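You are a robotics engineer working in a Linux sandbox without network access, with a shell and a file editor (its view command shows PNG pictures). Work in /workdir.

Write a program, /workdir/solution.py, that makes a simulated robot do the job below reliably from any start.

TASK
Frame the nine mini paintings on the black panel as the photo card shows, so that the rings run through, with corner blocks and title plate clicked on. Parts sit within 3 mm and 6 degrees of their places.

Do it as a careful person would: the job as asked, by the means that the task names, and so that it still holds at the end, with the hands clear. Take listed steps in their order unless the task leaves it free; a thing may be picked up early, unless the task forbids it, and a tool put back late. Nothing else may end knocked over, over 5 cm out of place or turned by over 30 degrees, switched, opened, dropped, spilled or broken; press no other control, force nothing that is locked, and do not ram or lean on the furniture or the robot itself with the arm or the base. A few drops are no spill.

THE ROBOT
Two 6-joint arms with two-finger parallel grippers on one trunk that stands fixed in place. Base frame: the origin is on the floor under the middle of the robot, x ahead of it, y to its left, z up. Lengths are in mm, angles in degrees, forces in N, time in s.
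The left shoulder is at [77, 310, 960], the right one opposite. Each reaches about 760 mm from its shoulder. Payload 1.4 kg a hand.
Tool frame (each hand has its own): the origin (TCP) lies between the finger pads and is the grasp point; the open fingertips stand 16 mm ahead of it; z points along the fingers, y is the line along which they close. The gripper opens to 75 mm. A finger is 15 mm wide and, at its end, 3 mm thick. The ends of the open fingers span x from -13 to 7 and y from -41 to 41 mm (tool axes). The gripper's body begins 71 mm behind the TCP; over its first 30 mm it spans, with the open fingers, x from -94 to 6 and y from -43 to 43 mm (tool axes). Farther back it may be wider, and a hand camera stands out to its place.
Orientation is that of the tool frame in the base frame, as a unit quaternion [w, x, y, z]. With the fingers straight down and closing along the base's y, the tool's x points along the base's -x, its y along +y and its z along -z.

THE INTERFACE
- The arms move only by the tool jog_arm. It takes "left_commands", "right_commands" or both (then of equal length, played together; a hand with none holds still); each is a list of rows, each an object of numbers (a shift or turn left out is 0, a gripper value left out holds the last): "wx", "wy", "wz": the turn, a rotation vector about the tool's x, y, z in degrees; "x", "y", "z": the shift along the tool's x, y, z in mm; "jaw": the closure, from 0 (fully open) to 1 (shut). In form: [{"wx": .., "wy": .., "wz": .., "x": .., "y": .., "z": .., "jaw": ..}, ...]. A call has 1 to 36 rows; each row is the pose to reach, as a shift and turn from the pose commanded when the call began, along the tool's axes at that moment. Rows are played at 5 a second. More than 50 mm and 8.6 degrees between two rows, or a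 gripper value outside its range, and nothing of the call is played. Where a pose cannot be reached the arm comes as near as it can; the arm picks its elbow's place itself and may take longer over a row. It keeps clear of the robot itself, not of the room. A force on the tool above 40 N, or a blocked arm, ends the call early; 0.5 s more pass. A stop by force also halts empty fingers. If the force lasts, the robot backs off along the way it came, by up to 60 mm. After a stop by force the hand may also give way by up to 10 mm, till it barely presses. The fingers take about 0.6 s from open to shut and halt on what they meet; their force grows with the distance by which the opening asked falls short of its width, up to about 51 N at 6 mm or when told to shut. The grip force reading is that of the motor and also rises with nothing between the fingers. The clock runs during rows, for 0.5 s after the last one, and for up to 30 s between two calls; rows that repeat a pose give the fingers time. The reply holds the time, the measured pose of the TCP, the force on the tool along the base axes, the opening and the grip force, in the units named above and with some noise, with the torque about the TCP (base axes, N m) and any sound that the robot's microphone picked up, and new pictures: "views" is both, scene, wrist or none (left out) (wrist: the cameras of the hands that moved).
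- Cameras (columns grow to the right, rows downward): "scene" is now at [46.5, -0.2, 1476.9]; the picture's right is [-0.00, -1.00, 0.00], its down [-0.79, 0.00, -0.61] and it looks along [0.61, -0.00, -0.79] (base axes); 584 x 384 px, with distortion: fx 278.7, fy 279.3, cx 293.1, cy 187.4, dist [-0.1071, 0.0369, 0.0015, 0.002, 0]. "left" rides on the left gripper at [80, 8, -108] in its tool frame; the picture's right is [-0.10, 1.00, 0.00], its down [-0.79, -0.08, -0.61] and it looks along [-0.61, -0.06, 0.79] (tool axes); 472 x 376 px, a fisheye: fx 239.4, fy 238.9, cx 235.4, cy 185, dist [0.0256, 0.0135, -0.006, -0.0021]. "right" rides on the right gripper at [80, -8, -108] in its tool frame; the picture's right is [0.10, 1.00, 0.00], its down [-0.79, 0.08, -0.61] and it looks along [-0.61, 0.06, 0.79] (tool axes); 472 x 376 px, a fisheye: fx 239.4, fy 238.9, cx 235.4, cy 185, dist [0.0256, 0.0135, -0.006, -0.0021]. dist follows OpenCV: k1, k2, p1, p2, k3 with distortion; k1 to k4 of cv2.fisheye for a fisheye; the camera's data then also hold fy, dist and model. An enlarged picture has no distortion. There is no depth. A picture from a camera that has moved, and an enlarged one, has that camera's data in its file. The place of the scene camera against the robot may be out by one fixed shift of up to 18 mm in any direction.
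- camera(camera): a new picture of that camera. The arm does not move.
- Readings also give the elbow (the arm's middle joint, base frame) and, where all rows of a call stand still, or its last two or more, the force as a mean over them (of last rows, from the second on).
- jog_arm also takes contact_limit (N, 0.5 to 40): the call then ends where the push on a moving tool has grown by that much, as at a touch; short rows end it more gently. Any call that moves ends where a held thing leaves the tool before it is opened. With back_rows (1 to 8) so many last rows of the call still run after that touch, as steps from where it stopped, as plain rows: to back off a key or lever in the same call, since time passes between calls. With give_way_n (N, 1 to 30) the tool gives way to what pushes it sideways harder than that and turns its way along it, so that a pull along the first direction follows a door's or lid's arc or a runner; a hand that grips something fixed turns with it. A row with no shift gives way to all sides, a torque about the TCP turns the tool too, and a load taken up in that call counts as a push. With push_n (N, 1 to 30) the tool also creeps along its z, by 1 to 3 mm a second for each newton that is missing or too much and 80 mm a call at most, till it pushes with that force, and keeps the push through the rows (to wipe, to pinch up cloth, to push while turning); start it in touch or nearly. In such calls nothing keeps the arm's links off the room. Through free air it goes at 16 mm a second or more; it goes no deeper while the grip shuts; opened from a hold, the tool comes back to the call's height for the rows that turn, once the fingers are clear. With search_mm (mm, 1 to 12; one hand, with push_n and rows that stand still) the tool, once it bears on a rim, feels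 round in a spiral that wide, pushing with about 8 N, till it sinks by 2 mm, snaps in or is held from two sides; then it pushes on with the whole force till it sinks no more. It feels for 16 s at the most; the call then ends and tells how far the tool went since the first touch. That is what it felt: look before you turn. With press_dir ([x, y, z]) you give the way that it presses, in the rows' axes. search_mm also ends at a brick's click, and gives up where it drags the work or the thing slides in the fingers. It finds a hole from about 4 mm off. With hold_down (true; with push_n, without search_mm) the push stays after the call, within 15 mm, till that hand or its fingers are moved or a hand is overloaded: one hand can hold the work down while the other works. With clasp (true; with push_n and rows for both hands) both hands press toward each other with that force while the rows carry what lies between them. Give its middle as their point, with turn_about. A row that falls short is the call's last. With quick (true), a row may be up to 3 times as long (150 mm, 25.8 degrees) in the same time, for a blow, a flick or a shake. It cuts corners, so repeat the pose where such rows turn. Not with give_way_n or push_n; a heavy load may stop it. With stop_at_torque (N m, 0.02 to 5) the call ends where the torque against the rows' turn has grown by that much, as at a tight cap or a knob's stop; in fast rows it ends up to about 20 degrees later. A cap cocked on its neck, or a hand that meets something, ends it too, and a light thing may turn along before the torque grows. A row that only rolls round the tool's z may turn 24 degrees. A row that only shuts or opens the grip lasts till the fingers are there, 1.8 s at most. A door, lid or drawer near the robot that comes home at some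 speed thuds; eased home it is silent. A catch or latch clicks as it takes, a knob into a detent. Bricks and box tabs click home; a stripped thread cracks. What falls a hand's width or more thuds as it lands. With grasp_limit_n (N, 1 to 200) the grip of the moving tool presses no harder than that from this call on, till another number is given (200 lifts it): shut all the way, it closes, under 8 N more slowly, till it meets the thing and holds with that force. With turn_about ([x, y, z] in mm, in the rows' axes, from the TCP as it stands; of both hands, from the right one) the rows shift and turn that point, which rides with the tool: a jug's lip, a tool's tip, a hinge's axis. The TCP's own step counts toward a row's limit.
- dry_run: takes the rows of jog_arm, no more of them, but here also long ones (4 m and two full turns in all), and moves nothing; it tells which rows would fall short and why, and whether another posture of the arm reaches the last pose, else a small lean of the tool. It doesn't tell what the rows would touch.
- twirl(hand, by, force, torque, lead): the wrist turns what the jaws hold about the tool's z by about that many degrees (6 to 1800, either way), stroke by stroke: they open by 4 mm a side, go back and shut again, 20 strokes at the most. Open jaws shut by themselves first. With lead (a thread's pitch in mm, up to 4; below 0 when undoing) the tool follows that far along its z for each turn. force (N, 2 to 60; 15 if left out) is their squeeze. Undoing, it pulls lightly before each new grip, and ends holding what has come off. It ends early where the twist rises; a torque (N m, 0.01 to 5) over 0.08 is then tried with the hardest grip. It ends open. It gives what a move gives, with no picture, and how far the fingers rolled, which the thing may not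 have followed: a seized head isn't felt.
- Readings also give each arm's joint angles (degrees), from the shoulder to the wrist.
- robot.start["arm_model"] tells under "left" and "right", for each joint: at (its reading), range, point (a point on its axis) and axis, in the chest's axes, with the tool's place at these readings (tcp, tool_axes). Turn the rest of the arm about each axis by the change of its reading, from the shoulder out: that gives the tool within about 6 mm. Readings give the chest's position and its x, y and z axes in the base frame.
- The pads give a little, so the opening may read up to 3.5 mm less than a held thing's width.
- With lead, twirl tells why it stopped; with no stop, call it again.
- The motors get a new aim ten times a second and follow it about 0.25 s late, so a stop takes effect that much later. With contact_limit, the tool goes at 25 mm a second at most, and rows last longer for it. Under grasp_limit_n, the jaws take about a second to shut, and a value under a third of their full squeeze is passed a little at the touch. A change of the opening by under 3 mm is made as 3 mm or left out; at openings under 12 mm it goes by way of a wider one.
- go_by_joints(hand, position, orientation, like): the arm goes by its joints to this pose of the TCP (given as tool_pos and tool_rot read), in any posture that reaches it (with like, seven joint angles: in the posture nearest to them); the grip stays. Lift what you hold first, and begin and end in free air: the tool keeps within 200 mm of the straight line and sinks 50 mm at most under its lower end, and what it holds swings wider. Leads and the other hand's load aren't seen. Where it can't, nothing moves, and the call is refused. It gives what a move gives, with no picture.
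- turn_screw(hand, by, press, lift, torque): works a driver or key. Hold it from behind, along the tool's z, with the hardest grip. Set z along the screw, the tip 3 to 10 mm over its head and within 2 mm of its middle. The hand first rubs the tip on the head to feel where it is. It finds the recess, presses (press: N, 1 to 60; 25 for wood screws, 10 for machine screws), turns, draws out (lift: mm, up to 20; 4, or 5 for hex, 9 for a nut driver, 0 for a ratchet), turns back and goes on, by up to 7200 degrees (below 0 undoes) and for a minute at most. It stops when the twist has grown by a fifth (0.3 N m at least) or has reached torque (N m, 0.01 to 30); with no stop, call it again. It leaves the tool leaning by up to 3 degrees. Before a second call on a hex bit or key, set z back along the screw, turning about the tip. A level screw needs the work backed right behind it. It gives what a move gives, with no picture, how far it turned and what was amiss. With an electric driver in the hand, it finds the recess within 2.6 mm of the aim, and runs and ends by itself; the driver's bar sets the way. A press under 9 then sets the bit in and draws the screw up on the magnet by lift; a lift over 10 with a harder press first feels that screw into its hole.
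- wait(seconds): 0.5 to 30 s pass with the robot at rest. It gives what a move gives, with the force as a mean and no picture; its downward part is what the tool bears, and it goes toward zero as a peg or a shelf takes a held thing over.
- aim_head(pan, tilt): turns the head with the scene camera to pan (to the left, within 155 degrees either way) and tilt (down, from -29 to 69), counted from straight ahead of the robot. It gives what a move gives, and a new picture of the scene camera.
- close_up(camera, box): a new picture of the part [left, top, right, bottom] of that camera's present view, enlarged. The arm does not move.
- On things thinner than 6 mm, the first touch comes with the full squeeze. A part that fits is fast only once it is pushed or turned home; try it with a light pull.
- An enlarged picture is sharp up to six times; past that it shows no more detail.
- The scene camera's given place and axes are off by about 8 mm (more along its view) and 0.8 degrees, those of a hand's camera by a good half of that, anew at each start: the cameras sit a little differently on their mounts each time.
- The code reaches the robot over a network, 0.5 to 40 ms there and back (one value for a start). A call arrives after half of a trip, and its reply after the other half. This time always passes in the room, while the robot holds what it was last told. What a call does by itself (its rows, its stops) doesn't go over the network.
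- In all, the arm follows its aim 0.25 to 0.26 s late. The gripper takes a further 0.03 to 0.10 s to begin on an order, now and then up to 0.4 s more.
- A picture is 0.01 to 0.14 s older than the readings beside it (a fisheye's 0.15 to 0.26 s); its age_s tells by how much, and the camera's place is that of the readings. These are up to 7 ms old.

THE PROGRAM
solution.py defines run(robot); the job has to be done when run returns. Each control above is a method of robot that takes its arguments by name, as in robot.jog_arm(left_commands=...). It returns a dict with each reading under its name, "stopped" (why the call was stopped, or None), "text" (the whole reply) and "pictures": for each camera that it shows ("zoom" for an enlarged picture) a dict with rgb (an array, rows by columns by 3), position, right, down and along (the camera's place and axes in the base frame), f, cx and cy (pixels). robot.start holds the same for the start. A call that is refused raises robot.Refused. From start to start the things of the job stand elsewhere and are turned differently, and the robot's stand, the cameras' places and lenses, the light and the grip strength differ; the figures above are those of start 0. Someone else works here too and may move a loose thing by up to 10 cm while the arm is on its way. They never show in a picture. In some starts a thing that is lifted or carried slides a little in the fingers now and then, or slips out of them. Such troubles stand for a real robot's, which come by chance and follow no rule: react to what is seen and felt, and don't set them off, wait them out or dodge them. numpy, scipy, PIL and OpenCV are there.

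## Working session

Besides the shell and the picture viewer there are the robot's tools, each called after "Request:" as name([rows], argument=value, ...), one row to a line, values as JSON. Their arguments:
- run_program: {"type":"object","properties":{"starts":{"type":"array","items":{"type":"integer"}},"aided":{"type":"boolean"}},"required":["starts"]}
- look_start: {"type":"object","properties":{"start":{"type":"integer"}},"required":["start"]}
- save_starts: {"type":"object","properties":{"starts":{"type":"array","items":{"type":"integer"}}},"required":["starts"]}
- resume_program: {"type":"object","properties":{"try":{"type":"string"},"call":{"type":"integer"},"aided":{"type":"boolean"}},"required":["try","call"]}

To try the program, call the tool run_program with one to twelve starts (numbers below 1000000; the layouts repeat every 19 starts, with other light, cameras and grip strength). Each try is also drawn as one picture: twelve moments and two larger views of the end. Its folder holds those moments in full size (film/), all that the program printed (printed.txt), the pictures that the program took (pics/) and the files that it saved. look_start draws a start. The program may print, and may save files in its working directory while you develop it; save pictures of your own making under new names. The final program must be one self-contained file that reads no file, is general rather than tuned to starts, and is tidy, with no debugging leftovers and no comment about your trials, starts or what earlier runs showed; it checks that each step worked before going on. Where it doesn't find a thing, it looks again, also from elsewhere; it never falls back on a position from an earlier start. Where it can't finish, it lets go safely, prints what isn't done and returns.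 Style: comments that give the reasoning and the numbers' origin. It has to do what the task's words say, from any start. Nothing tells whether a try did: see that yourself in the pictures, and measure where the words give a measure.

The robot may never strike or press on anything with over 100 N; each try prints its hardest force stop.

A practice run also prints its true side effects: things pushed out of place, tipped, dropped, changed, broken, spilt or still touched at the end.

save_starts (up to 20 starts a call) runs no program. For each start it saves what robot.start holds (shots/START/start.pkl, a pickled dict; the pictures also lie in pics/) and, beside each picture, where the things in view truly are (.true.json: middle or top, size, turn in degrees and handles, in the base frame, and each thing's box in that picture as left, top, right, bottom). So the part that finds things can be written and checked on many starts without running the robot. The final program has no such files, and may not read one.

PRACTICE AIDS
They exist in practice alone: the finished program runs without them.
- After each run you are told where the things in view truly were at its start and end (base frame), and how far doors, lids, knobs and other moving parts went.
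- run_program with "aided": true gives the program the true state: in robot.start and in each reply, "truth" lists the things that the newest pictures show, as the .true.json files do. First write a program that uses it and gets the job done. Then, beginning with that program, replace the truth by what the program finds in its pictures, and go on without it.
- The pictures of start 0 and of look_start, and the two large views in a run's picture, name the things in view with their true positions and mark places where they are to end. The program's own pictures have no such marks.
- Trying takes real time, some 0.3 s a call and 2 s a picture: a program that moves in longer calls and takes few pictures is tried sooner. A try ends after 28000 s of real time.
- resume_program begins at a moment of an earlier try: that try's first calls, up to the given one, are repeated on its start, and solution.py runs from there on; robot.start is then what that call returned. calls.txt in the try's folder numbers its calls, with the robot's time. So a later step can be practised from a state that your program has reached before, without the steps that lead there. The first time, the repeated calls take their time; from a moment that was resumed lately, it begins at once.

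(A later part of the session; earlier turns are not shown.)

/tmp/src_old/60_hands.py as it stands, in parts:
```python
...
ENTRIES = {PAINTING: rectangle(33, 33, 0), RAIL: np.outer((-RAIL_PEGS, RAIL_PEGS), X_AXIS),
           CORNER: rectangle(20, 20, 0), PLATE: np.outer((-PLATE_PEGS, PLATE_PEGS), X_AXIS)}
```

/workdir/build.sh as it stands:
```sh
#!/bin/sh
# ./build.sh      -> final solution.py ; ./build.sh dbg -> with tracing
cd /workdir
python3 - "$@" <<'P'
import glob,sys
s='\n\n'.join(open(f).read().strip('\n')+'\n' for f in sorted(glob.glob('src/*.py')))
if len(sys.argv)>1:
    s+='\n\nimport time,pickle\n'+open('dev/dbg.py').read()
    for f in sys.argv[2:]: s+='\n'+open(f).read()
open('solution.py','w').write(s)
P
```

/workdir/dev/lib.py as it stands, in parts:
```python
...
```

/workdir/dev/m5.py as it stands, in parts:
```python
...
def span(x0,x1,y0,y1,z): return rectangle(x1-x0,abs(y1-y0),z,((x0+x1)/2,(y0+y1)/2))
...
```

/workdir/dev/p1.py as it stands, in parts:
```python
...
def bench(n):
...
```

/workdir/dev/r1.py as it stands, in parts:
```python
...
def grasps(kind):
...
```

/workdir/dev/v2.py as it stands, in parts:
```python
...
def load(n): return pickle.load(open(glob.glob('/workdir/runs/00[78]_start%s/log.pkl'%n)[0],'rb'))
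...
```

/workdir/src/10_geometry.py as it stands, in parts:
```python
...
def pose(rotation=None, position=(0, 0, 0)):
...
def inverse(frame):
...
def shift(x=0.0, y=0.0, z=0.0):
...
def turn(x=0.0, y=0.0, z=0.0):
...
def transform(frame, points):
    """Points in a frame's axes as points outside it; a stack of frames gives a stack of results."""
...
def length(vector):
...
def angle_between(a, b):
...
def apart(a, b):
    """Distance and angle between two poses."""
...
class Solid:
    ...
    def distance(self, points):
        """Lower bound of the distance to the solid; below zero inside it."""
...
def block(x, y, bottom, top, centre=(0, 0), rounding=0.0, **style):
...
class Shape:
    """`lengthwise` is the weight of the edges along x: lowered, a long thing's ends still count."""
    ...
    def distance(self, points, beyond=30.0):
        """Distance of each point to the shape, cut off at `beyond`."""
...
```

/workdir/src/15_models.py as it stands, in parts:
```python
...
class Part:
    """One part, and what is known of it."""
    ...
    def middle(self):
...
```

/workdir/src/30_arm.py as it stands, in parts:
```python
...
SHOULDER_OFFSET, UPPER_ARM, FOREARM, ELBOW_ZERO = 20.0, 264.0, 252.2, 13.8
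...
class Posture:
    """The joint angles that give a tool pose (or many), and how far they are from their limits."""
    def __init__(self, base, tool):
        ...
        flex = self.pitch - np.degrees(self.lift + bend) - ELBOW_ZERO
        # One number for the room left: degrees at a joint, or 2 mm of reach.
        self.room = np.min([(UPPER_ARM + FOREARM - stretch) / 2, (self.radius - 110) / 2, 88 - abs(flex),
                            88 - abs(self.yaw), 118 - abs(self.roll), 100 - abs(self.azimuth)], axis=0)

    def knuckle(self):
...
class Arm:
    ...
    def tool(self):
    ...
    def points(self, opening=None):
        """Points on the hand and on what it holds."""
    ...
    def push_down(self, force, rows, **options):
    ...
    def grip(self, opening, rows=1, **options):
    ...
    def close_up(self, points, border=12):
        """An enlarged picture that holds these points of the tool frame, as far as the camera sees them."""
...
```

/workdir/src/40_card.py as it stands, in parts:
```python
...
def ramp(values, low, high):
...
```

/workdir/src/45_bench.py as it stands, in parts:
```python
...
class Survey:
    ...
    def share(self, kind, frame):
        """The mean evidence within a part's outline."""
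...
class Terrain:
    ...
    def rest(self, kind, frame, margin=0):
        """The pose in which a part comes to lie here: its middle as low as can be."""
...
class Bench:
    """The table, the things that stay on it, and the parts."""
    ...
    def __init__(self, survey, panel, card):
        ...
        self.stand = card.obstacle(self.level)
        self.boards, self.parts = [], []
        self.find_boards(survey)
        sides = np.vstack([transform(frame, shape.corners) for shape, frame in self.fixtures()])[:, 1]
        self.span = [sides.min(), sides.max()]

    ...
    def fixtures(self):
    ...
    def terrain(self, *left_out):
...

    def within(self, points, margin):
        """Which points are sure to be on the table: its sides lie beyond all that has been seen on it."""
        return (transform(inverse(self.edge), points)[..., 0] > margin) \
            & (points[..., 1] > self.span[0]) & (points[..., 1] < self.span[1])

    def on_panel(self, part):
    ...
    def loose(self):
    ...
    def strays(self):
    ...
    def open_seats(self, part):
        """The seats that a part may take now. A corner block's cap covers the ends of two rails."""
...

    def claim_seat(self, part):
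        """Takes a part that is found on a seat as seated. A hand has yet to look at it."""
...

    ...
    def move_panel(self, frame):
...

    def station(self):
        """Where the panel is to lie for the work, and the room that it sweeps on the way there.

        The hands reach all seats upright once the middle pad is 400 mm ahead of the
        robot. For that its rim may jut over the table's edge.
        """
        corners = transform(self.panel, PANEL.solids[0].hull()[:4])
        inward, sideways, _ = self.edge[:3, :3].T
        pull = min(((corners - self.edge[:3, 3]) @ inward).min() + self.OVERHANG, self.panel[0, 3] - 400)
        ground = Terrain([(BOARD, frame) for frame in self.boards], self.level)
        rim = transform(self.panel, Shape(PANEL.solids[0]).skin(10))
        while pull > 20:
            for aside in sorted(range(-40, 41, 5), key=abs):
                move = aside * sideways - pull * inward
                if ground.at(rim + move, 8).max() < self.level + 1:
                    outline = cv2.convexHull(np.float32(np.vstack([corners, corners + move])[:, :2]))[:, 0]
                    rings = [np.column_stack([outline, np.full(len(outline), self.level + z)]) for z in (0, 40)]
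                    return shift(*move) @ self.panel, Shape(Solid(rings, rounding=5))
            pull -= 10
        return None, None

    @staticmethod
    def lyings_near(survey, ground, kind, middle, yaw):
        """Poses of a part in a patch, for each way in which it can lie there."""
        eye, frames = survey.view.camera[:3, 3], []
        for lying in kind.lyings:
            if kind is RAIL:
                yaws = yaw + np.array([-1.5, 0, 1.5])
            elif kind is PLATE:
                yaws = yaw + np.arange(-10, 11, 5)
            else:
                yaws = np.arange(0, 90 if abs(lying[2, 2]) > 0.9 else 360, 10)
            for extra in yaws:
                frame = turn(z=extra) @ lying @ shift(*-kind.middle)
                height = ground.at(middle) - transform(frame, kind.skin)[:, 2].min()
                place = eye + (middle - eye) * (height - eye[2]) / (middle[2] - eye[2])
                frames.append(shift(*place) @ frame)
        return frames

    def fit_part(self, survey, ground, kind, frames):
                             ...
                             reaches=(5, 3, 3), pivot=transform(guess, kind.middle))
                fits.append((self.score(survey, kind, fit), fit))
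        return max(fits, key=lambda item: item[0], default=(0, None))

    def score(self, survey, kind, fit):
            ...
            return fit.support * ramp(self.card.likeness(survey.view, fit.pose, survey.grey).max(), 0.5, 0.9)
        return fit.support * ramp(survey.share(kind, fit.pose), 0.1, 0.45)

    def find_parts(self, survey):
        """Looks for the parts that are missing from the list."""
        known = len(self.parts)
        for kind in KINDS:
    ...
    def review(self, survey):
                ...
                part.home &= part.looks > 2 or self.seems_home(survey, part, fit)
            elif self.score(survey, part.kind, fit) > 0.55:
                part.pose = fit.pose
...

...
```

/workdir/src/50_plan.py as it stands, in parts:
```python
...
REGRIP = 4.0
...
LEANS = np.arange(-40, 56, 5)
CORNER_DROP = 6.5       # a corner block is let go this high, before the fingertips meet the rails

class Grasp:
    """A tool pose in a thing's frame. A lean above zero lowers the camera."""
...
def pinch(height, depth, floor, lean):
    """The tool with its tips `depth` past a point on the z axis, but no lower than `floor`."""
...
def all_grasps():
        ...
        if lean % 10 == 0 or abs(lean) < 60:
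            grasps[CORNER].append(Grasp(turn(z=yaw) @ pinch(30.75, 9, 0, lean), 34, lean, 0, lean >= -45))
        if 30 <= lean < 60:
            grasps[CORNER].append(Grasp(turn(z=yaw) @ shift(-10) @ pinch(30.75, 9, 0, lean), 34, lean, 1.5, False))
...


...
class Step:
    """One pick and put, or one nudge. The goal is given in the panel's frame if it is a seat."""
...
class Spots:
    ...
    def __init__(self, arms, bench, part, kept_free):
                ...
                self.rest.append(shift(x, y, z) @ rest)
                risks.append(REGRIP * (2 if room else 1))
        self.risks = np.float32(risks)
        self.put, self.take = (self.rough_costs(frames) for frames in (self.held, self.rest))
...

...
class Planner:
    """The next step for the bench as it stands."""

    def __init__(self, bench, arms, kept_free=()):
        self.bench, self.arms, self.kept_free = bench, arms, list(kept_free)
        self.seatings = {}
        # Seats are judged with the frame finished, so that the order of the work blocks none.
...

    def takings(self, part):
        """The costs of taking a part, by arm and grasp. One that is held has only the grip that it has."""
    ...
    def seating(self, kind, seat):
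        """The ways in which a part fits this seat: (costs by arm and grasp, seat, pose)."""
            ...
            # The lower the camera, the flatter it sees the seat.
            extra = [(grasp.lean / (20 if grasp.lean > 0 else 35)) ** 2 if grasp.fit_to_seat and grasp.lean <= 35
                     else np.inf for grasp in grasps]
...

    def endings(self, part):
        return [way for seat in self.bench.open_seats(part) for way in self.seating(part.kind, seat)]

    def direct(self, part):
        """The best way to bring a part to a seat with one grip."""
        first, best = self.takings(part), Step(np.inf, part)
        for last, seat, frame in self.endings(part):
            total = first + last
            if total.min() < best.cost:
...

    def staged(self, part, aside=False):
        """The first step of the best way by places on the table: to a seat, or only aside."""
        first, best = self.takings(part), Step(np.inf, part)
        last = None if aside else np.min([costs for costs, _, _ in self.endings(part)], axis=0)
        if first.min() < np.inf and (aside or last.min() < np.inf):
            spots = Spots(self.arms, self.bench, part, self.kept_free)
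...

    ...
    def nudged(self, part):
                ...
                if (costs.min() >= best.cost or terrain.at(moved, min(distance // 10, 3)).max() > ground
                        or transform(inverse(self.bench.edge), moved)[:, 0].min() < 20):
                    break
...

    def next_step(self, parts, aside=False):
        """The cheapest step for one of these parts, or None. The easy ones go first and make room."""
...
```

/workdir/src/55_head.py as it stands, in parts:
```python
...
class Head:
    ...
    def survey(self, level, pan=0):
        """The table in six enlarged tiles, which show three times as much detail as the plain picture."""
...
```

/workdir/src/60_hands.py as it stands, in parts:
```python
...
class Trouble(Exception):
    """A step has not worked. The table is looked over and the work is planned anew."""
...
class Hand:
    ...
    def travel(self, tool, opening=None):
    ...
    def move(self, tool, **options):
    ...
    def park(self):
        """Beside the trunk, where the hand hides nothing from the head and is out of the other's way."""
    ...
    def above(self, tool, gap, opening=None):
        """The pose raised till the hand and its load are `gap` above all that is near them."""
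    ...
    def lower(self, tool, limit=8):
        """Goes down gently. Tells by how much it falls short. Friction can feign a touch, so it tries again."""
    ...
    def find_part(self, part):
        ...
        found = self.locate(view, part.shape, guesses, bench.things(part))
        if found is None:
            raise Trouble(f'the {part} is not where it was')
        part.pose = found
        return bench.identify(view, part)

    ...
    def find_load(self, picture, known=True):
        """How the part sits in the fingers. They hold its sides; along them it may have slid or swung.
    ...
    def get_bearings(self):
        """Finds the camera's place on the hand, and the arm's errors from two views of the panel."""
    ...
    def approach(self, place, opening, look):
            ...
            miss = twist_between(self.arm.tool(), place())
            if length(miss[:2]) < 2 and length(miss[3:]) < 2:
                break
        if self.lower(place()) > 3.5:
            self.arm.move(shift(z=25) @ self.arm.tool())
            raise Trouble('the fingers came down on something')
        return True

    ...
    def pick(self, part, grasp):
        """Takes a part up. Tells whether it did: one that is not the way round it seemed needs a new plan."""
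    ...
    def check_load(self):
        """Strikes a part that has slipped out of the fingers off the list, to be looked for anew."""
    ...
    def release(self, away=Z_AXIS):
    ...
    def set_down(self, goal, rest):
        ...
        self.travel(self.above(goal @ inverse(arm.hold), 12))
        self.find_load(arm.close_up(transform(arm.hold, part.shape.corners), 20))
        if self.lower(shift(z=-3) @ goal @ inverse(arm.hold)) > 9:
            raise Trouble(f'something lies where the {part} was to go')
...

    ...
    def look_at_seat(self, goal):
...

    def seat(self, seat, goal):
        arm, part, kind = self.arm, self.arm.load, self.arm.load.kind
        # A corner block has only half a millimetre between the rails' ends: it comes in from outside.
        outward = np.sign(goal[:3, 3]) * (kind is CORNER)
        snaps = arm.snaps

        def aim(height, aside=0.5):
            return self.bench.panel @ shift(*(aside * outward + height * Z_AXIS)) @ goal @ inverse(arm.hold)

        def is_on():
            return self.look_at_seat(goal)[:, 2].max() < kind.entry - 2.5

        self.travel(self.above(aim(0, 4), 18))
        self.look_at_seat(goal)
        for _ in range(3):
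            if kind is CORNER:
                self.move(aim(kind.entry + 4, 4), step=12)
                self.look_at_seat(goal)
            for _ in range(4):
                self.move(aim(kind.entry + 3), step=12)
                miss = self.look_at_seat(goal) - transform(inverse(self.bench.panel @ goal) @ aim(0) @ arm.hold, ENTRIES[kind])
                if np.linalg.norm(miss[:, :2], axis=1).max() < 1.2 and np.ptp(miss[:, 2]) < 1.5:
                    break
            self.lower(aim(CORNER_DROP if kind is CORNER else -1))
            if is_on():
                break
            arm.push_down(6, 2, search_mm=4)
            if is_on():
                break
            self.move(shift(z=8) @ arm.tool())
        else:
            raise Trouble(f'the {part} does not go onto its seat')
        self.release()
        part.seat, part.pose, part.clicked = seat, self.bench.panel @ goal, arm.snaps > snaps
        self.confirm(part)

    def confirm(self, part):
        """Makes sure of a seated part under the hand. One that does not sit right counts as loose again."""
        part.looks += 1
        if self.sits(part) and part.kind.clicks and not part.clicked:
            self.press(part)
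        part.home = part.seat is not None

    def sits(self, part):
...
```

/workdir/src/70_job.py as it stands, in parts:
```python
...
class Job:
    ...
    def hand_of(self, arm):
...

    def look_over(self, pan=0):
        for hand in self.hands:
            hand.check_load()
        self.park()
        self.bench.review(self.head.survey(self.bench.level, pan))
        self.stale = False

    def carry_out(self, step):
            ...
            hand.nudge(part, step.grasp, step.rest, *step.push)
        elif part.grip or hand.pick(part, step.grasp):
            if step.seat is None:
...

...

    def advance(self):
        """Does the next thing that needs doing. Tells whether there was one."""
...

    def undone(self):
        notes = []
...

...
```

View /tmp/s.png

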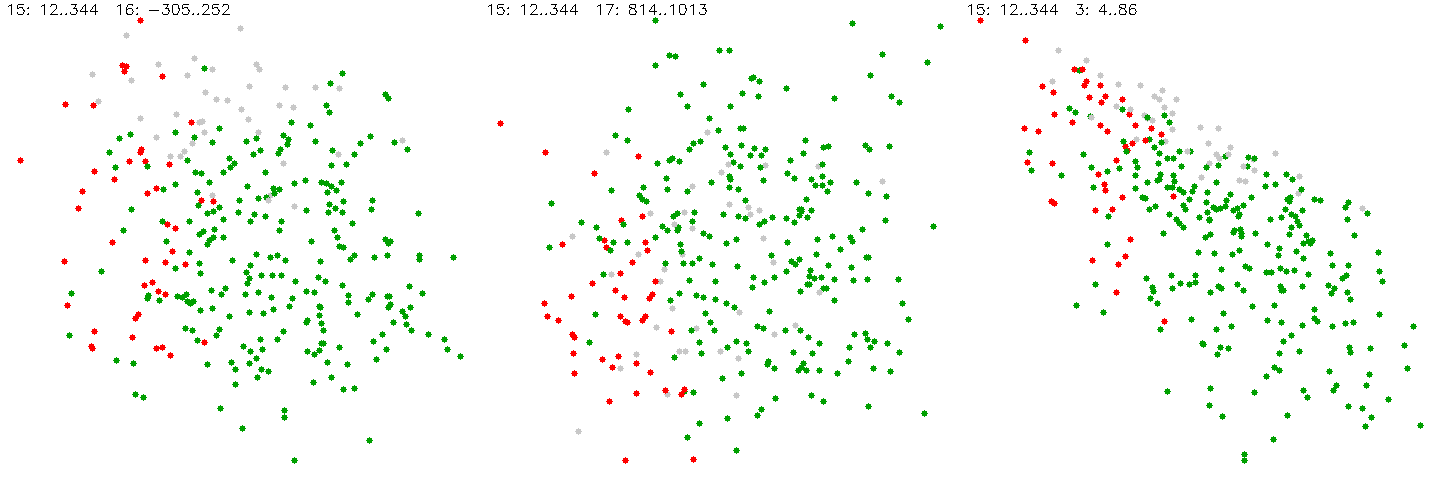

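```bash
cd /workdir/dev && cat > b3.py <<'E'
from lib import *
D=pickle.load(open('../runs/015_start40/dry.pkl','rb')); base=np.array([60,-300,960.])
R=[]
for p,Rm,t in D:
    T=pose(Rm,p); P=Posture(base,T)
    if P.room<0 or 'other arm' in t: continue
    c=transform(T,(90,0,-122)); b=transform(T,(-70,0,-85))
    R.append(('body' in t,*p,*c,*b,*P.wrist,P.azimuth,P.radius,P.roll,P.yaw,P.pitch))
R=np.array(R); np.set_printoptions(precision=0)
m=R[:,0]==1
print(R[m][np.argsort(R[m,4])][:,1:])
for cx,wx,az in ((160,190,70),(170,200,70),(150,200,68),(175,215,70),(185,225,70)):
    bad=(R[:,4]<cx)|(R[:,10]<wx)|(R[:,13]>az); print(cx,wx,az,'missed',(m&~bad).sum(),'lost',(~m&bad).sum())
E
python3 b3.py
```

```text
[[ 198. -101.  808.   70. -126.  885.  229.  -95.  913.  175. -105.  978.   59.  186.   46.  -17.  164.]
 [ 197. -100.  831.   71.  -41.  893.  214. -108.  940.  158.  -82.  998.   66.  220.   91.  -29.  181.]
 [ 194.  -24.  791.   83.   26.  882.  232.  -42.  893.  188.  -22.  963.   65.  286.   90.  -17.  180.]
 [ 191.  106.  837.   88.   30.  918.  218.  127.  941.  176.   95. 1008.   74.  369.   35.  -13.  163.]
 [ 217.  134.  788.   88.  124.  868.  250.  137.  893.  197.  132.  959.   72.  423.   66.  -20.  171.]
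 [ 212.   61.  770.   91.   80.  858.  252.   54.  872.  204.   62.  941.   68.  364.   77.  -18.  176.]
 [ 208. -121.  809.   93. -172.  893.  241. -106.  913.  194. -127.  981.   52.  176.   27.   -9.  162.]
 [ 205.  -87.  817.   95. -170.  879.  221.  -75.  926.  171. -112.  984.   59.  164.   20.  -11.  152.]
 [ 199. -113.  769.   95. -155.  872.  247.  -94.  866.  210. -109.  941.   52.  210.   30.   -6.  170.]
 [ 244. -155.  778.  120. -131.  861.  280. -163.  882.  229. -152.  949.   41.  188.   51.  -16.  167.]
 [ 259.   20.  763.  139.   55.  849.  296.    9.  866.  248.   23.  934.   60.  348.   76.  -18.  175.]
 [ 270. -196.  805.  140. -148.  866.  288. -202.  913.  229. -181.  971.   35.  164.   51.  -24.  162.]
 [ 208. -162.  819.  151.  -61.  916.  231. -204.  918.  210. -165.  991.   42.  185.  103.  -14.  183.]
 [ 268. -103.  801.  153. -180.  862.  284.  -92.  909.  232. -127.  967.   45.  188.   10.   -6.  151.]
 [ 203.   57.  762.  158.   -8.  891.  247.  120.  840.  237.  106.  923.   66.  429.   11.    1.  185.]
 [ 298. -178.  770.  176. -140.  852.  331. -189.  874.  281. -173.  941.   30.  216.   45.  -15.  166.]
 [ 268.  -90.  760.  187.   21.  823.  280. -106.  869.  243.  -56.  927.   53.  297.  109.  -28.  189.]
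 [ 206.  -25.  793.  189. -132.  899.  214.   29.  888.  209.   -8.  964.   63.  296.  -18.    3.  171.]
 [ 194. -124.  814.  189. -154.  963.  207.  -26.  861.  209.  -14.  945.   62.  332.  -18.   -8.  204.]
 [ 196. -143.  827.  190. -247.  937.  199.  -84.  920.  197. -119.  997.   53.  200.  -34.    4.  174.]
 [ 192. -172.  828.  196. -271.  943.  189. -109.  918.  190. -141.  997.   51.  181.  -42.    3.  177.]
 [ 196.  106.  782.  198.  -17.  871.  195.  147.  884.  196.   98.  954.   71.  380.  -19.    6.  163.]
 [ 190.   91.  790.  202.   37.  931.  171.  178.  854.  171.  175.  939.   77.  485.  -25.   -6.  193.]
 [ 192.  -32.  768.  203.  -90.  908.  175.   54.  834.  176.   49.  919.   72.  363.  -29.   -7.  192.]
 [ 224.   16.  776.  207.  -66.  902.  239.   89.  858.  234.   67.  940.   65.  390.  -14.   -1.  183.]
 [ 193. -125.  789.  208. -238.  889.  186.  -76.  887.  192. -117.  961.   54.  194.  -43.    8.  171.]
 [ 197. -139.  843.  212. -276.  907.  195. -119.  952.  202. -180. 1010.   40.  144.  -52.   24.  163.]
 [ 206.   46.  777.  221.   32.  927.  131.  115.  818.  118.  126.  901.   82.  432.  -52.  -23.  197.]
 [ 190.  209.  793.  221.   78.  863.  185.  234.  901.  198.  177.  962.   74.  448.  -27.   13.  157.]
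 [ 193.  128.  832.  223.   29.  942.  175.  185.  924.  185.  152. 1002.   75.  442.  -33.    4.  174.]
 [ 194.   67.  779.  227.   65.  927.   96.   71.  829.   87.   72.  913.   86.  352.  -92.  -24.  179.]
 [ 191.  132.  828.  230.   26.  930.  173.  181.  925.  187.  142.  999.   74.  429.  -36.    7.  171.]
 [ 227.  -21.  766.  239.  -50.  915.  190.   70.  814.  186.   80.  898.   72.  405.  -38.  -16.  199.]
 [ 216.   11.  838.  243.  -56.  971.  186.   86.  913.  191.   73.  996.   71.  383.  -41.   -5.  186.]
 [ 214. -185.  795.  252. -262.  920.  181. -120.  878.  192. -140.  959.   51.  188.  -66.   -2.  181.]
 [ 203.   51.  782.  256.  -62.  868.  187.   86.  885.  208.   40.  954.   66.  334.  -47.   14.  167.]
 [ 244.  -59.  816.  287. -129.  943.  205.    5.  897.  215.  -12.  979.   62.  309.  -60.   -3.  182.]
 [ 202.   98.  846.  287.   76.  970.  133.  116.  930.  156.  110. 1011.   77.  401.  -89.   -1.  180.]
 [ 196.  -13.  809.  289.  -75.  912.  152.   16.  906.  185.   -6.  981.   67.  297.  -79.   10.  178.]
 [ 235. -140.  773.  291. -193.  903.  177.  -87.  850.  190.  -99.  933.   57.  221.  -80.   -6.  181.]
 [ 222.  -96.  805.  296. -175.  912.  184.  -56.  900.  210.  -83.  976.   55.  241.  -78.    9.  178.]
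 [ 252.   74.  796.  299.  -16.  908.  224.  128.  887.  239.   99.  965.   66.  413.  -51.    4.  177.]
 [ 193.   78.  770.  317.   21.  836.  172.   87.  877.  227.   62.  937.   65.  379.  -90.   28.  180.]
 [ 224.  117.  796.  337.   81.  890.  181.  131.  896.  225.  117.  967.   68.  430.  -94.   15.  181.]
 [ 247.   -1.  773.  342.  -19.  890.  183.   11.  862.  212.    6.  941.   64.  323. -106.    3.  181.]]
160 190 70 missed 17 lost 18
170 200 70 missed 13 lost 30
150 200 68 missed 15 lost 19
175 215 70 missed 7 lost 36
185 225 70 missed 4 lost 46
```

```bash
cd /workdir && python3 - <<'E'
def sub(f,a,b):
    s=open(f).read(); assert s.count(a)==1,(f,a,s.count(a)); open(f,'w').write(s.replace(a,b))
sub('src/50_plan.py',"CORNER_DROP = 6.5       # a corner block is let go this high, before the fingertips meet the rails",
 "CORNER_DROP = 4.0       # a corner block is let go this high, as the fingertips come down on the rails")
sub('src/50_plan.py',"""            grasps[CORNER].append(Grasp(turn(z=yaw) @ pinch(30.75, 9, 0, lean), 34, lean, 0, lean >= -45))
""","""            grasps[CORNER].append(Grasp(turn(z=yaw) @ pinch(30.75, 9, 0, lean), 34, lean, 0, False))
        if -15 <= lean <= 35:  # the camera sees the stem, and the tips stay high enough over the rails
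            grasps[CORNER].append(Grasp(turn(z=yaw) @ pinch(30.75, 9, 22.5, lean), 34, lean, 0.1))
""")
sub('src/50_plan.py',"if grasp.fit_to_seat and grasp.lean <= 35","if grasp.fit_to_seat and -25 <= grasp.lean <= 35")
sub('src/30_arm.py',"""        # One number for the room left: degrees at a joint, or 2 mm of reach.
        self.room = np.min([(UPPER_ARM + FOREARM - stretch) / 2, (self.radius - 110) / 2, 88 - abs(flex),
                            88 - abs(self.yaw), 118 - abs(self.roll), 100 - abs(self.azimuth)], axis=0)
""","""        # By dry runs, the trunk is met when the camera or the carriage come back to x = 175,
        # or when the arm swings across it by 70 degrees.
        rear = np.minimum(tool[..., 0, :] @ (90, 0, -122, 1), tool[..., 0, :] @ (-90, 0, -85, 1) - 10)
        # One number for the room left: degrees at a joint, or 2 mm of reach.
        self.room = np.min([(UPPER_ARM + FOREARM - stretch) / 2, (self.radius - 110) / 2, (rear - 170) / 2,
                            88 - abs(flex), 88 - abs(self.yaw), 118 - abs(self.roll),
                            86 - abs(self.azimuth - math.copysign(14, base[1]))], axis=0)
""")
E
cd dev && cat > p3.py <<'E'
from p1 import *
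B=bench(0); B.parts=[]; B.boards=[]; B.stand=(B.stand[0],shift(300)@B.stand[1])
for y in (0,80):
  for x in (400,420,440,460,480,520,560,590):
    B.panel=shift(x,y,751.6)@turn(z=-90); P=Planner(B,arms)
    print(y,x,' | '.join(' '.join('%4.1f'%min(c.min() for c,_,_ in P.seating(k,s)) for s in range(len(k.seats))) for k in (PAINTING,RAIL,CORNER,PLATE)))
E
python3 p3.py
```

```text
0 400  1.2  1.6  1.2  1.2  1.2  1.2  1.2  1.2  1.2 |  1.6  1.2  1.2  1.2 |  0.1  0.1  0.0  0.0 |  1.3
0 420  1.3  2.0  1.3  1.2  1.2  1.2  1.2  1.2  1.2 |  2.3  1.2  1.2  1.2 |  0.1  0.1  0.0  0.0 |  1.2
0 440  1.6  2.6  1.6  1.2  1.3  1.2  1.2  1.2  1.2 |  2.1  1.2  1.2  1.2 |  0.2  0.2  0.0  0.0 |  1.2
0 460  2.0  3.5  2.0  1.2  1.6  1.2  1.2  1.2  1.2 |  5.0  1.2  1.2  1.2 |  1.6  1.6  0.0  0.0 |  1.2
0 480  1.9  4.0  1.9  1.2  2.0  1.2  1.2  1.2  1.2 |  inf  1.2  1.2  1.2 |  2.3  2.3  0.0  0.0 |  1.2
0 520  4.0  5.7  4.0  2.0  3.2  2.0  1.2  1.6  1.2 |  inf  1.2  1.2  1.2 |  5.2  5.2  0.0  0.0 |  1.2
0 560  5.7  inf  5.7  2.1  4.0  2.1  1.4  2.5  1.4 |  inf  1.2  1.2  1.2 |  inf  inf  0.0  0.0 |  1.2
0 590  inf  inf  inf  4.4  5.9  4.4  2.0  3.5  2.0 |  inf  1.6  1.2  1.6 |  inf  inf  0.0  0.0 |  1.3
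80 400  1.2  1.2  1.4  1.2  1.2  1.2  1.2  1.2  1.2 |  1.2  1.2  1.2  1.2 |  1.2  0.0  0.0  0.0 |  1.2
80 420  1.2  1.2  2.0  1.2  1.2  1.2  1.2  1.2  1.2 |  1.2  1.2  1.2  1.2 |  1.6  0.0  0.0  0.0 |  1.2
80 440  1.2  1.4  2.3  1.2  1.2  1.2  1.2  1.2  1.2 |  1.2  1.2  1.2  1.2 |  1.7  0.0  0.0  0.0 |  1.2
80 460  1.2  1.7  2.7  1.2  1.2  1.3  1.2  1.2  1.2 |  2.1  1.2  1.2  1.2 |  3.2  0.8  0.0  0.0 |  1.2
80 480  1.2  1.6  3.4  1.2  1.2  1.7  1.2  1.2  1.2 |  inf  1.2  1.2  1.2 |  5.0  1.4  0.0  0.0 |  1.2
80 520  2.6  3.5  5.5  1.2  1.8  2.6  1.2  1.2  1.3 |  inf  1.2  1.2  1.2 |  inf  3.2  0.0  0.0 |  1.2
80 560  4.4  5.6  inf  1.4  1.9  3.4  1.2  1.3  2.0 |  inf  1.2  1.2  1.6 |  inf  inf  0.0  0.0 |  1.2
80 590  5.6  inf  inf  2.9  3.9  5.6  1.2  1.7  2.8 |  inf  1.3  1.2  2.1 |  inf  inf  0.0  0.4 |  1.2
```

```bash
cd /workdir && cat > dev/ed.py <<'E'
def sub(f,a,b):
    f='/workdir/'+f if '/' in f else __import__('glob').glob('/workdir/src/%s*'%f)[0]
    s=open(f).read(); assert s.count(a)==1,(f,a[:60],s.count(a)); open(f,'w').write(s.replace(a,b))
E
python3 - <<'E'
import sys; sys.path.insert(0,'dev')
from ed import sub
# planner
sub('50',"""                risks.append(REGRIP * (2 if room else 1))
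""","""                # Tipping over is less sure than setting down, and by the edge a slip ends on the floor.
                risks.append(REGRIP * (2 if room else 1) + max(110 - bench.from_edge(self.rest[-1][:3, 3]), 0) / 30)
""")
sub('50',"transform(inverse(self.bench.edge), moved)[:, 0].min() < 20","self.bench.from_edge(moved).min() < 20")
sub('50','''    """The next step for the bench as it stands."""

    def __init__(self, bench, arms, kept_free=()):
        self.bench, self.arms, self.kept_free = bench, arms, list(kept_free)
''','''    """The next step for the bench as it stands."""

    def __init__(self, bench, arms, sweep=None):
        self.bench, self.arms, self.kept_free = bench, arms, [(sweep, np.eye(4))] if sweep else []
''')
sub('50',"""    def endings(self, part):
        return [way for seat in self.bench.open_seats(part) for way in self.seating(part.kind, seat)]

    def direct(self, part):
        \"\"\"The best way to bring a part to a seat with one grip.\"\"\"
        first, best = self.takings(part), Step(np.inf, part)
        for last, seat, frame in self.endings(part):
""","""    def endings(self, part, seats):
        return [way for seat in seats for way in self.seating(part.kind, seat)]

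    def direct(self, part, seats):
        \"\"\"The best way to bring a part to one of these seats with one grip.\"\"\"
        first, best = self.takings(part), Step(np.inf, part)
        for last, seat, frame in self.endings(part, seats):
""")
sub('50','''    def staged(self, part, aside=False):
        """The first step of the best way by places on the table: to a seat, or only aside."""
        first, best = self.takings(part), Step(np.inf, part)
        last = None if aside else np.min([costs for costs, _, _ in self.endings(part)], axis=0)
''','''    def staged(self, part, seats=()):
        """The first step of the best way by places on the table: to one of these seats, or only aside."""
        first, best, aside = self.takings(part), Step(np.inf, part), not seats
        last = None if aside else np.min([costs for costs, _, _ in self.endings(part, seats)], axis=0)
''')
s=open('src/50_plan.py').read()
s=s[:s.index("    def next_step(self")]+'''    def next_step(self, parts, seats_for, aside=False, limit=np.inf):
        """The cheapest pick and put for one of these parts, or None. The easy ones go first and make room."""
        for step in sorted((self.direct(part, seats_for(part)) for part in parts), key=lambda step: step.cost):
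            seats = seats_for(step.part)
            if step.cost > REGRIP + 1 and (seats or aside):
                step = min(step, self.staged(step.part, () if aside else seats), key=lambda step: step.cost)
            if step.cost < limit:
                return step
        return None

    def next_nudge(self, parts):
        step = min(map(self.nudged, parts), key=lambda step: step.cost, default=None)
        return step if step and step.cost < np.inf else None
'''
open('src/50_plan.py','w').write(s)
# bench
sub('45','''    def within(self, points, margin):
        """Which points are sure to be on the table: its sides lie beyond all that has been seen on it."""
        return (transform(inverse(self.edge), points)[..., 0] > margin) \\
            & (points[..., 1] > self.span[0]) & (points[..., 1] < self.span[1])
''','''    def from_edge(self, points):
        return (points - self.edge[:3, 3]) @ self.edge[:3, 0]

    def within(self, points, margin):
        """Which points are sure to be on the table: its sides lie beyond all that has been seen on it."""
        return (self.from_edge(points) > margin) & (points[..., 1] > self.span[0]) & (points[..., 1] < self.span[1])
''')
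sub('45',"((corners - self.edge[:3, 3]) @ inward).min() + self.OVERHANG, self.panel[0, 3] - 400)","self.from_edge(corners).min() + self.OVERHANG, self.panel[0, 3] - 410)")
sub('45',"the middle pad is 400 mm","the middle pad is 410 mm")
sub('45','''    def claim_seat(self, part):''','''    def near_seats(self, part):
        """The open seats on the robot's half of the panel's rim."""
        return [seat for seat in self.open_seats(part) if part.kind is not PAINTING
                and (self.panel[:3, :3] @ part.kind.seats[seat][:3, 3]) @ self.edge[:3, 0] < 50]

    def claim_seat(self, part):''')
sub('45',"        self.boards, self.parts = [], []\n","        self.boards, self.parts = [], []\n        self.misses = []    # kinds and places for which a hand has looked in vain\n")
sub('45',"""        return fit.support * ramp(survey.share(kind, fit.pose), 0.1, 0.45)
""","""        return fit.support * ramp(survey.share(kind, fit.pose), 0.1, 0.45)

    def credit(self, kind, frame):
        return 0.7 ** sum(other is kind and length(place - transform(frame, kind.middle)) < 20 for other, place in self.misses)
""")
sub('45',"fits.append((self.score(survey, kind, fit), fit))","fits.append((self.score(survey, kind, fit) * self.credit(kind, fit.pose), fit))")
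sub('45',"elif self.score(survey, part.kind, fit) > 0.55:","elif self.score(survey, part.kind, fit) * self.credit(part.kind, fit.pose) > 0.55:")
# hands
sub('60',"""        if found is None:
            raise Trouble(f'the {part} is not where it was')""","""        if found is None:
            bench.misses.append((part.kind, part.middle()))
            raise Trouble(f'the {part} is not where it was')""")
sub('60',"""            if length(miss[:2]) < 2 and length(miss[3:]) < 2:
                break
        if self.lower""","""            if length(miss[:2]) < 2 and length(miss[3:]) < 2:
                break
        if length(miss[:2]) > 5 or length(miss[3:]) > 6:
            raise Trouble('the hand does not get to its place')
        if self.lower""")
sub('60',"""        self.find_load(arm.close_up(transform(arm.hold, part.shape.corners), 20))
        if self.lower(shift(z=-3)""","""        with contextlib.suppress(Trouble):  # the touch tells enough where the picture does not
            self.find_load(arm.close_up(transform(arm.hold, part.shape.corners), 20))
        if self.lower(shift(z=-3)""")
a=open('src/60_hands.py').read(); i=a.index("    def seat(self, seat, goal):"); j=a.index("    def confirm(self")
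a=a[:i]+'''    def seat(self, seat, goal):
        arm, part, kind = self.arm, self.arm.load, self.arm.load.kind
        # A corner block has only half a millimetre between the rails' ends: it comes in from outside.
        outward = 4 * np.sign(goal[:3, 3]) * (kind is CORNER)
        snaps = arm.snaps

        def aim(height, aside=0):
            return self.bench.panel @ shift(*(aside + height * Z_AXIS)) @ goal @ inverse(arm.hold)

        def is_on():
            # On a peg's chamfer a part is 1.2 mm down, and its height is seen to about 1 mm.
            return self.look_at_seat(goal)[:, 2].max() < 0.7 * kind.entry

        self.travel(self.above(aim(0, outward), 18))
        self.look_at_seat(goal)
        if kind is CORNER:
            self.move(aim(kind.entry + 4, outward), step=12)
            self.look_at_seat(goal)
        for _ in range(3):
            for _ in range(5):
                self.move(aim(kind.entry + 3), step=12)
                miss = self.look_at_seat(goal) - ENTRIES[kind]
                error = np.linalg.norm(miss[:, :2], axis=1).max()
                if error < 1.1 and np.ptp(miss[:, 2]) < 1.5:
                    break
            if error > 3.5:
                raise Trouble(f'the {part} cannot be brought over its seat')
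            self.lower(aim(CORNER_DROP if kind is CORNER else -1))
            if is_on():
                break
            arm.push_down(6, 2, search_mm=3)
            if is_on():
                break
            self.move(shift(z=8) @ arm.tool())
        else:
            raise Trouble(f'the {part} does not go onto its seat')
        self.release()
        part.seat, part.pose, part.clicked = seat, self.bench.panel @ goal, arm.snaps > snaps
        self.confirm(part)

'''+a[j:]
open('src/60_hands.py','w').write(a)
sub('60',"        part.home = part.seat is not None\n","        part.home = part.seat is not None and (part.clicked or not part.kind.clicks or part.looks > 2)\n")
# job
sub('70',"""    def look_over(self, pan=0):
        for hand in self.hands:
            hand.check_load()
        self.park()
""","""    def put_away(self, hand):
        \"\"\"Sets down what a hand still holds: it is not to be carried off the table.\"\"\"
        hand.check_load()
        part = hand.arm.load
        if part:
            step = Planner(self.bench, self.arms, self.station()[1]).staged(part)
            self.hand_of(hand.arm).set_down(*((step.goal, step.rest) if step.arm else (part.pose, part.pose)))

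    def look_over(self, pan=0):
        self.put_away(self.active)
        self.park()
""")
sub('70',"elif part.grip or hand.pick(","elif hand.pick(")
a=open('src/70_job.py').read(); i=a.index("    def advance(self"); j=a.index("    def undone(self")
a=a[:i]+'''    def station(self):
        return self.bench.station() if self.slides < self.MOST_SLIDES else (None, None)

    def advance(self):
        """Does the next thing that needs doing. Tells whether there was one."""
        bench = self.bench
        for hand in self.hands:
            if not hand.ready:
                self.hand_of(hand.arm).get_bearings()
                return True
        station, sweep = self.station()
        planner = Planner(bench, self.arms, sweep)

        def clearing(parts):
            return planner.next_step(parts, bench.open_seats, aside=True) or planner.next_nudge(parts)

        step = clearing(bench.strays())
        for part in bench.parts:
            if not step and part.seat is not None and not part.home:
                self.revisit(part)
                return True
        if sweep and not step:
            # Once the panel is drawn in, its near rim is by the table's edge, where a part that
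            # slips would fall to the floor. So that rim is filled first.
            step = planner.next_step(bench.loose(), bench.near_seats, limit=3 * REGRIP)
            in_the_way = [part for part in bench.loose() if not bench.on_panel(part)
                          and sweep.distance(transform(part.pose, part.kind.skin)).min() < 2]
            if not step and not in_the_way:
                self.slide_panel(station)
                return True
            step = step or clearing(in_the_way)
        wanted = [part for part in bench.loose() if bench.open_seats(part)]
        step = step or planner.next_step(wanted, bench.open_seats) or planner.next_nudge(wanted)
        if step:
            self.carry_out(step)
        return bool(step)

'''+a[j:]
open('src/70_job.py','w').write(a)
sub('70',"""                hand.check_load()
                if hand.arm.load:
                    self.hand_of(hand.arm).set_down(hand.arm.load.pose, hand.arm.load.pose)
""","""                self.put_away(hand)
""")
E
cat > dev/p1.py <<'E'
from lib import *
BN=pickle.load(open('/workdir/dev/benches.pkl','rb')); K={k.name:k for k in KINDS}
class A:
    def __init__(s,n,y): s.name=n; s.base=np.array([60,y,960.]); s.errors=np.zeros(19); s.failures=[]
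arms=[A('L',300),A('R',-300)]
def bench(n):
    W,panel,edge,boards,stand,level,parts=BN[n]; B=Bench.__new__(Bench)
    B.panel=W@panel; B.edge=W@edge; B.boards=[W@b for b in boards]; B.stand=(Shape(block(312,312,-40,4,(0,152))),W@stand); B.level=740.
    B.parts=[Part(K[k],W@F,c) for k,F,c in parts]
    ys=np.r_[np.vstack([transform(f,s.corners) for s,f in B.fixtures()])[:,1],[p.pose[1,3] for p in B.parts]]; B.span=[ys.min(),ys.max()]
    return B
def do(B,s):
    p=s.part
    if s.push:
        T=p.pose@s.grasp.frame; a=apart(p.pose,s.rest)[1]
        p.pose=B.terrain(p).rest(p.kind,s.rest); return 'NUDGE(%s %s c%.0f l%d at %s by %s press %d turn %d)'%(p,s.arm.name,s.cost,angle_between(T[:3,2],-Z_AXIS),T[:3,3].round(),s.push[0][:2].round(),s.push[1],a)
    o='%s%s%s%.0f%s'%(p.kind.name[:2],'' if p.cell is None else p.cell,s.arm.name,s.cost,'' if s.seat is not None else '>%s'%('' if s.goal[2,2]>.999 else 't%.0f'%angle_between(s.goal[:3,2],Z_AXIS)))
    if s.seat is None: p.pose=s.rest
    else: p.pose=B.panel@s.goal; p.seat=s.seat; p.home=True
    return o
class H:
    def __init__(s,a): s.arm=a; s.ready=True
    def slide_panel(s,st,*a): o.append('PULL%s'%(st[:2,3].round(),)); J.bench.move_panel(st)
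if __name__=='__main__':
  for n in map(int,sys.argv[1:] or range(19)):
    J=Job.__new__(Job); J.bench=B=bench(n); J.arms=arms; J.hands=[H(a) for a in arms]; J.slides=0; o=[]; t0=time.time()
    J.hand_of=lambda a:H(a); J.carry_out=lambda s:o.append(do(B,s))
    while len(o)<45 and J.advance(): pass
    print(n,' '.join(o),'LEFT %s'%[str(p) for p in B.loose()] if B.loose() else '','%.0fs'%(time.time()-t0),flush=True)
E
cd dev; (python3 p1.py 0 1 2 3 4 5 6 7 8 9 > /tmp/a.txt 2>&1 &  python3 p1.py 10 11 12 13 14 15 16 17 18 > /tmp/b.txt 2>&1; wait); cat /tmp/a.txt /tmp/b.txt
```

```text
0 raR1 raR2 coR2 raR9 coR5 tiR5> tiR1 pa2L4> PULL[438. -53.] pa7L1 pa6L1 pa3L1 pa8L2 raR4 pa5L4 pa0L5 pa4L6 pa1L10> pa1L5 pa2L10> pa2R5 coR11> coR0 coR11> coL3  12s
1 tiL2 raR5 raR5 coR1 raL8 coR6> coL2 pa7L1 PULL[439. 114.] pa8L1 pa0L1 pa4L1 pa6L1 pa2L2 pa1L5 pa3L6 pa5L10> pa5L1 raL17>t29 raL2 coR4 coR8> coL2  9s
2 tiL1 raL2 raR2 raR3 coR0 coR5> coL1 pa6L1 PULL[410.  78.] pa5L1 pa8L1 pa0L1 pa1L1 pa4L3 pa7L6 raR8 coR3 pa2L10> pa2L2 pa3L11> pa3L1 coR13> coL1  8s
3 tiR1 raR1 raR1 coR0 raR4 coR0 pa6R1 PULL[410. -80.] pa7L1 raR2 coR0 pa4L2 pa0L2 pa8L3 pa3L4 pa1L5 pa2L6> pa2R2 pa5L9> pa5R2 coR10> coL2  7s
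4 tiR1 raR1 raR2 coR0 raR8 coR2 pa0L4> raR4>t90 PULL[432. -59.] pa6L1 pa7L1 pa8L2 pa0L3 pa3L4 pa5L5 pa4L5 pa1L8 pa2L9> pa2R5 raR16>t29 raR3 coR1 coR9> coL1  9s
5 tiR1 raR1 raR2 coR0 raR10 coR3 pa7L2 pa2L4> PULL[410.  16.] pa0L1 pa8L1 pa4L1 pa6L2 pa1L2 pa5L2 pa2L3 pa3L4 raR5 coR10> coL0 coR8> coR0  6s
6 tiR1 raR1 raR1 coR0 raR3 coR0 pa6R1 PULL[ 410. -110.] raR1 pa5R2 coR3 pa0L3 pa8L6 pa7L6> pa7L2 pa1L7> pa1R2 pa3L8> pa3L2 pa4L6> pa4R2 pa2L9> pa2R3 coR19> coR3  9s
7 tiR3 raR3 raR4 coR0 raR8> raL3 coL0 pa4L5 PULL[435.  73.] pa5L1 pa7L1 pa8L1 pa3L1 pa6L1 pa1L3 raR8> raL4 coR2 pa2L8> pa2L2 pa0L8> pa0L1 coR9> coL0  6s
8 raR3 raR3 coR0 tiL6> tiL2 raR9> raL5 coR6> coL2 pa1L4> PULL[410.  70.] pa1L1 pa8L1 pa7L1 pa6L1 pa5L1 pa2L3 pa0L4 raR7 coR2 pa3L9> pa3L1 pa4L10> pa4L1 coR7> coL2  8s
9 raR1 raR2 coR0 tiR3 raR3 coR0 pa6R1 PULL[ 439. -167.] pa1R1 pa4R4 pa3L4 pa7L4 pa8L5> pa8R1 pa0L9> pa0R1 pa5L5> pa5R1 pa2L6> pa2R1 NUDGE(rail R c11 l49 at [ 726. -485.  774.] by [-58.  16.] press 10 turn 19) raR16> raR1 coR0 coR9> coR1  8s
10 tiR1 raR1 raR1 coR0 raR3 coR0 pa6R1 PULL[ 410. -110.] pa7R1 pa0L3 pa5R3 pa8L4 pa4L5 pa1L6> pa1R2 pa3L8> pa3L2 pa2L9> pa2R2 NUDGE(rail R c7 l35 at [ 618. -298.  757.] by [106. -28.] press 0 turn 42) raR11> raR1 coR0 coR3  8s
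11 raR2 raR3 coR0 pa6L2 pa0L4> PULL[432. -11.] pa7L1 pa3L1 pa8L1 pa0L2 pa5L3 raR3 coR0 raR6 coR0 pa2L10> pa2R2 pa1L11> pa1R2 pa4L5> pa4L1 coR7> coL0 NUDGE(title plate R c20 l30 at [ 658. -414.  758.] by [40.  0.] press 0 turn 37) NUDGE(title plate R c5 l40 at [ 707. -349.  761.] by [-29.   8.] press 10 turn 26) tiR10> tiR1  10s
12 raR1 tiR2 raR2 coR0 raR10 coR4 PULL[446.  46.] pa8L1 pa7L1 pa4L1 pa5L2 pa1L2 pa6L3 pa0L4 pa2L11> pa2R2 raR13> raL9 coR3 NUDGE(painting 4 L c7 l44 at [738. 279. 769.] by [-90.  -0.] press 10 turn 0) pa3L8> pa3L1 NUDGE(corner block R c10 l65 at [ 774. -153.  782.] by [-85. -85.] press 10 turn 0) coR10> coL0  8s
13 raR2 raR3 coR0 tiL3 pa7R4 PULL[432. -10.] pa3L1 pa4L1 pa8L1 pa6L2 pa5L3 raR3 pa0L4 pa1L5 raR6 pa2L9> pa2R1 coR8> coL0 coR11> coR0 coR11> coL0  9s
14 raR1 raR2 coR0 raR8 coR3 tiR8> tiR1 pa4L4> PULL[410. -10.] pa4L1 pa7L1 pa8L1 pa3L1 pa6L2 pa5L2 pa1L2 raR4 pa2L4 coR12>t82 coR8> coR0 coR8> coL0 NUDGE(painting 1 L c6 l55 at [755. 260. 764.] by [-90.  -0.] press 10 turn 0) pa0L5  9s
15 raR2 raR3 coR0 tiL3 raL6 coR5> coL1 pa6L1 PULL[410.  91.] pa7L1 pa8L1 pa5L1 pa4L1 pa1L1 pa2L2 pa3L4 raR7> raL3 coR2 pa0L9> pa0L1 coR10> coL1  7s
16 raR1 raR2 coR0 tiR5> tiR1 PULL[435.  16.] pa4L1 pa8L1 pa7L1 pa3L1 pa0L2 pa1L2 raR5 coR1 pa6L9> pa6L1 pa2L7> pa2R2 pa5L9> pa5R1 raR25> raR6 coR1 NUDGE(corner block R c8 l65 at [ 787. -383.  782.] by [-87.  23.] press 10 turn 0) coR8> coL0  11s
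17 raL1 raL6 raR7 coR2 tiR5> tiL1 coR12>t82 coL8> coL0 PULL[432. 140.] pa8L1 pa6L1 pa0L1 pa2L1 pa3L2 pa4L2 pa1L14> pa1L1 pa5L10> pa5L1 raR7> raL2 coR5 NUDGE(painting 8 L c7 l40 at [724. 331. 770.] by [-68. -18.] press 10 turn 0) pa7L10> pa7L1 NUDGE(corner block R c8 l49 at [695. -23. 783.] by [-17. -10.] press 10 turn 0) coR20>t82 coL8> coL0  13s
18 tiR1 raR1 raR1 coR0 raR3 coR0 pa2R2 PULL[410. -60.] pa3L1 pa7L1 pa4L2 pa0L2 pa8L2 pa6L3 raR3 coR0 pa5L4 pa1L4 coR9> coL1  5s
```

```bash
cd /workdir && ./build.sh dbg && python3 -c "
import ast;ast.parse(open('solution.py').read())" && (python3 -m pyflakes solution.py 2>&1 | head -5)
```

```text
python3.13: No module named pyflakes
```

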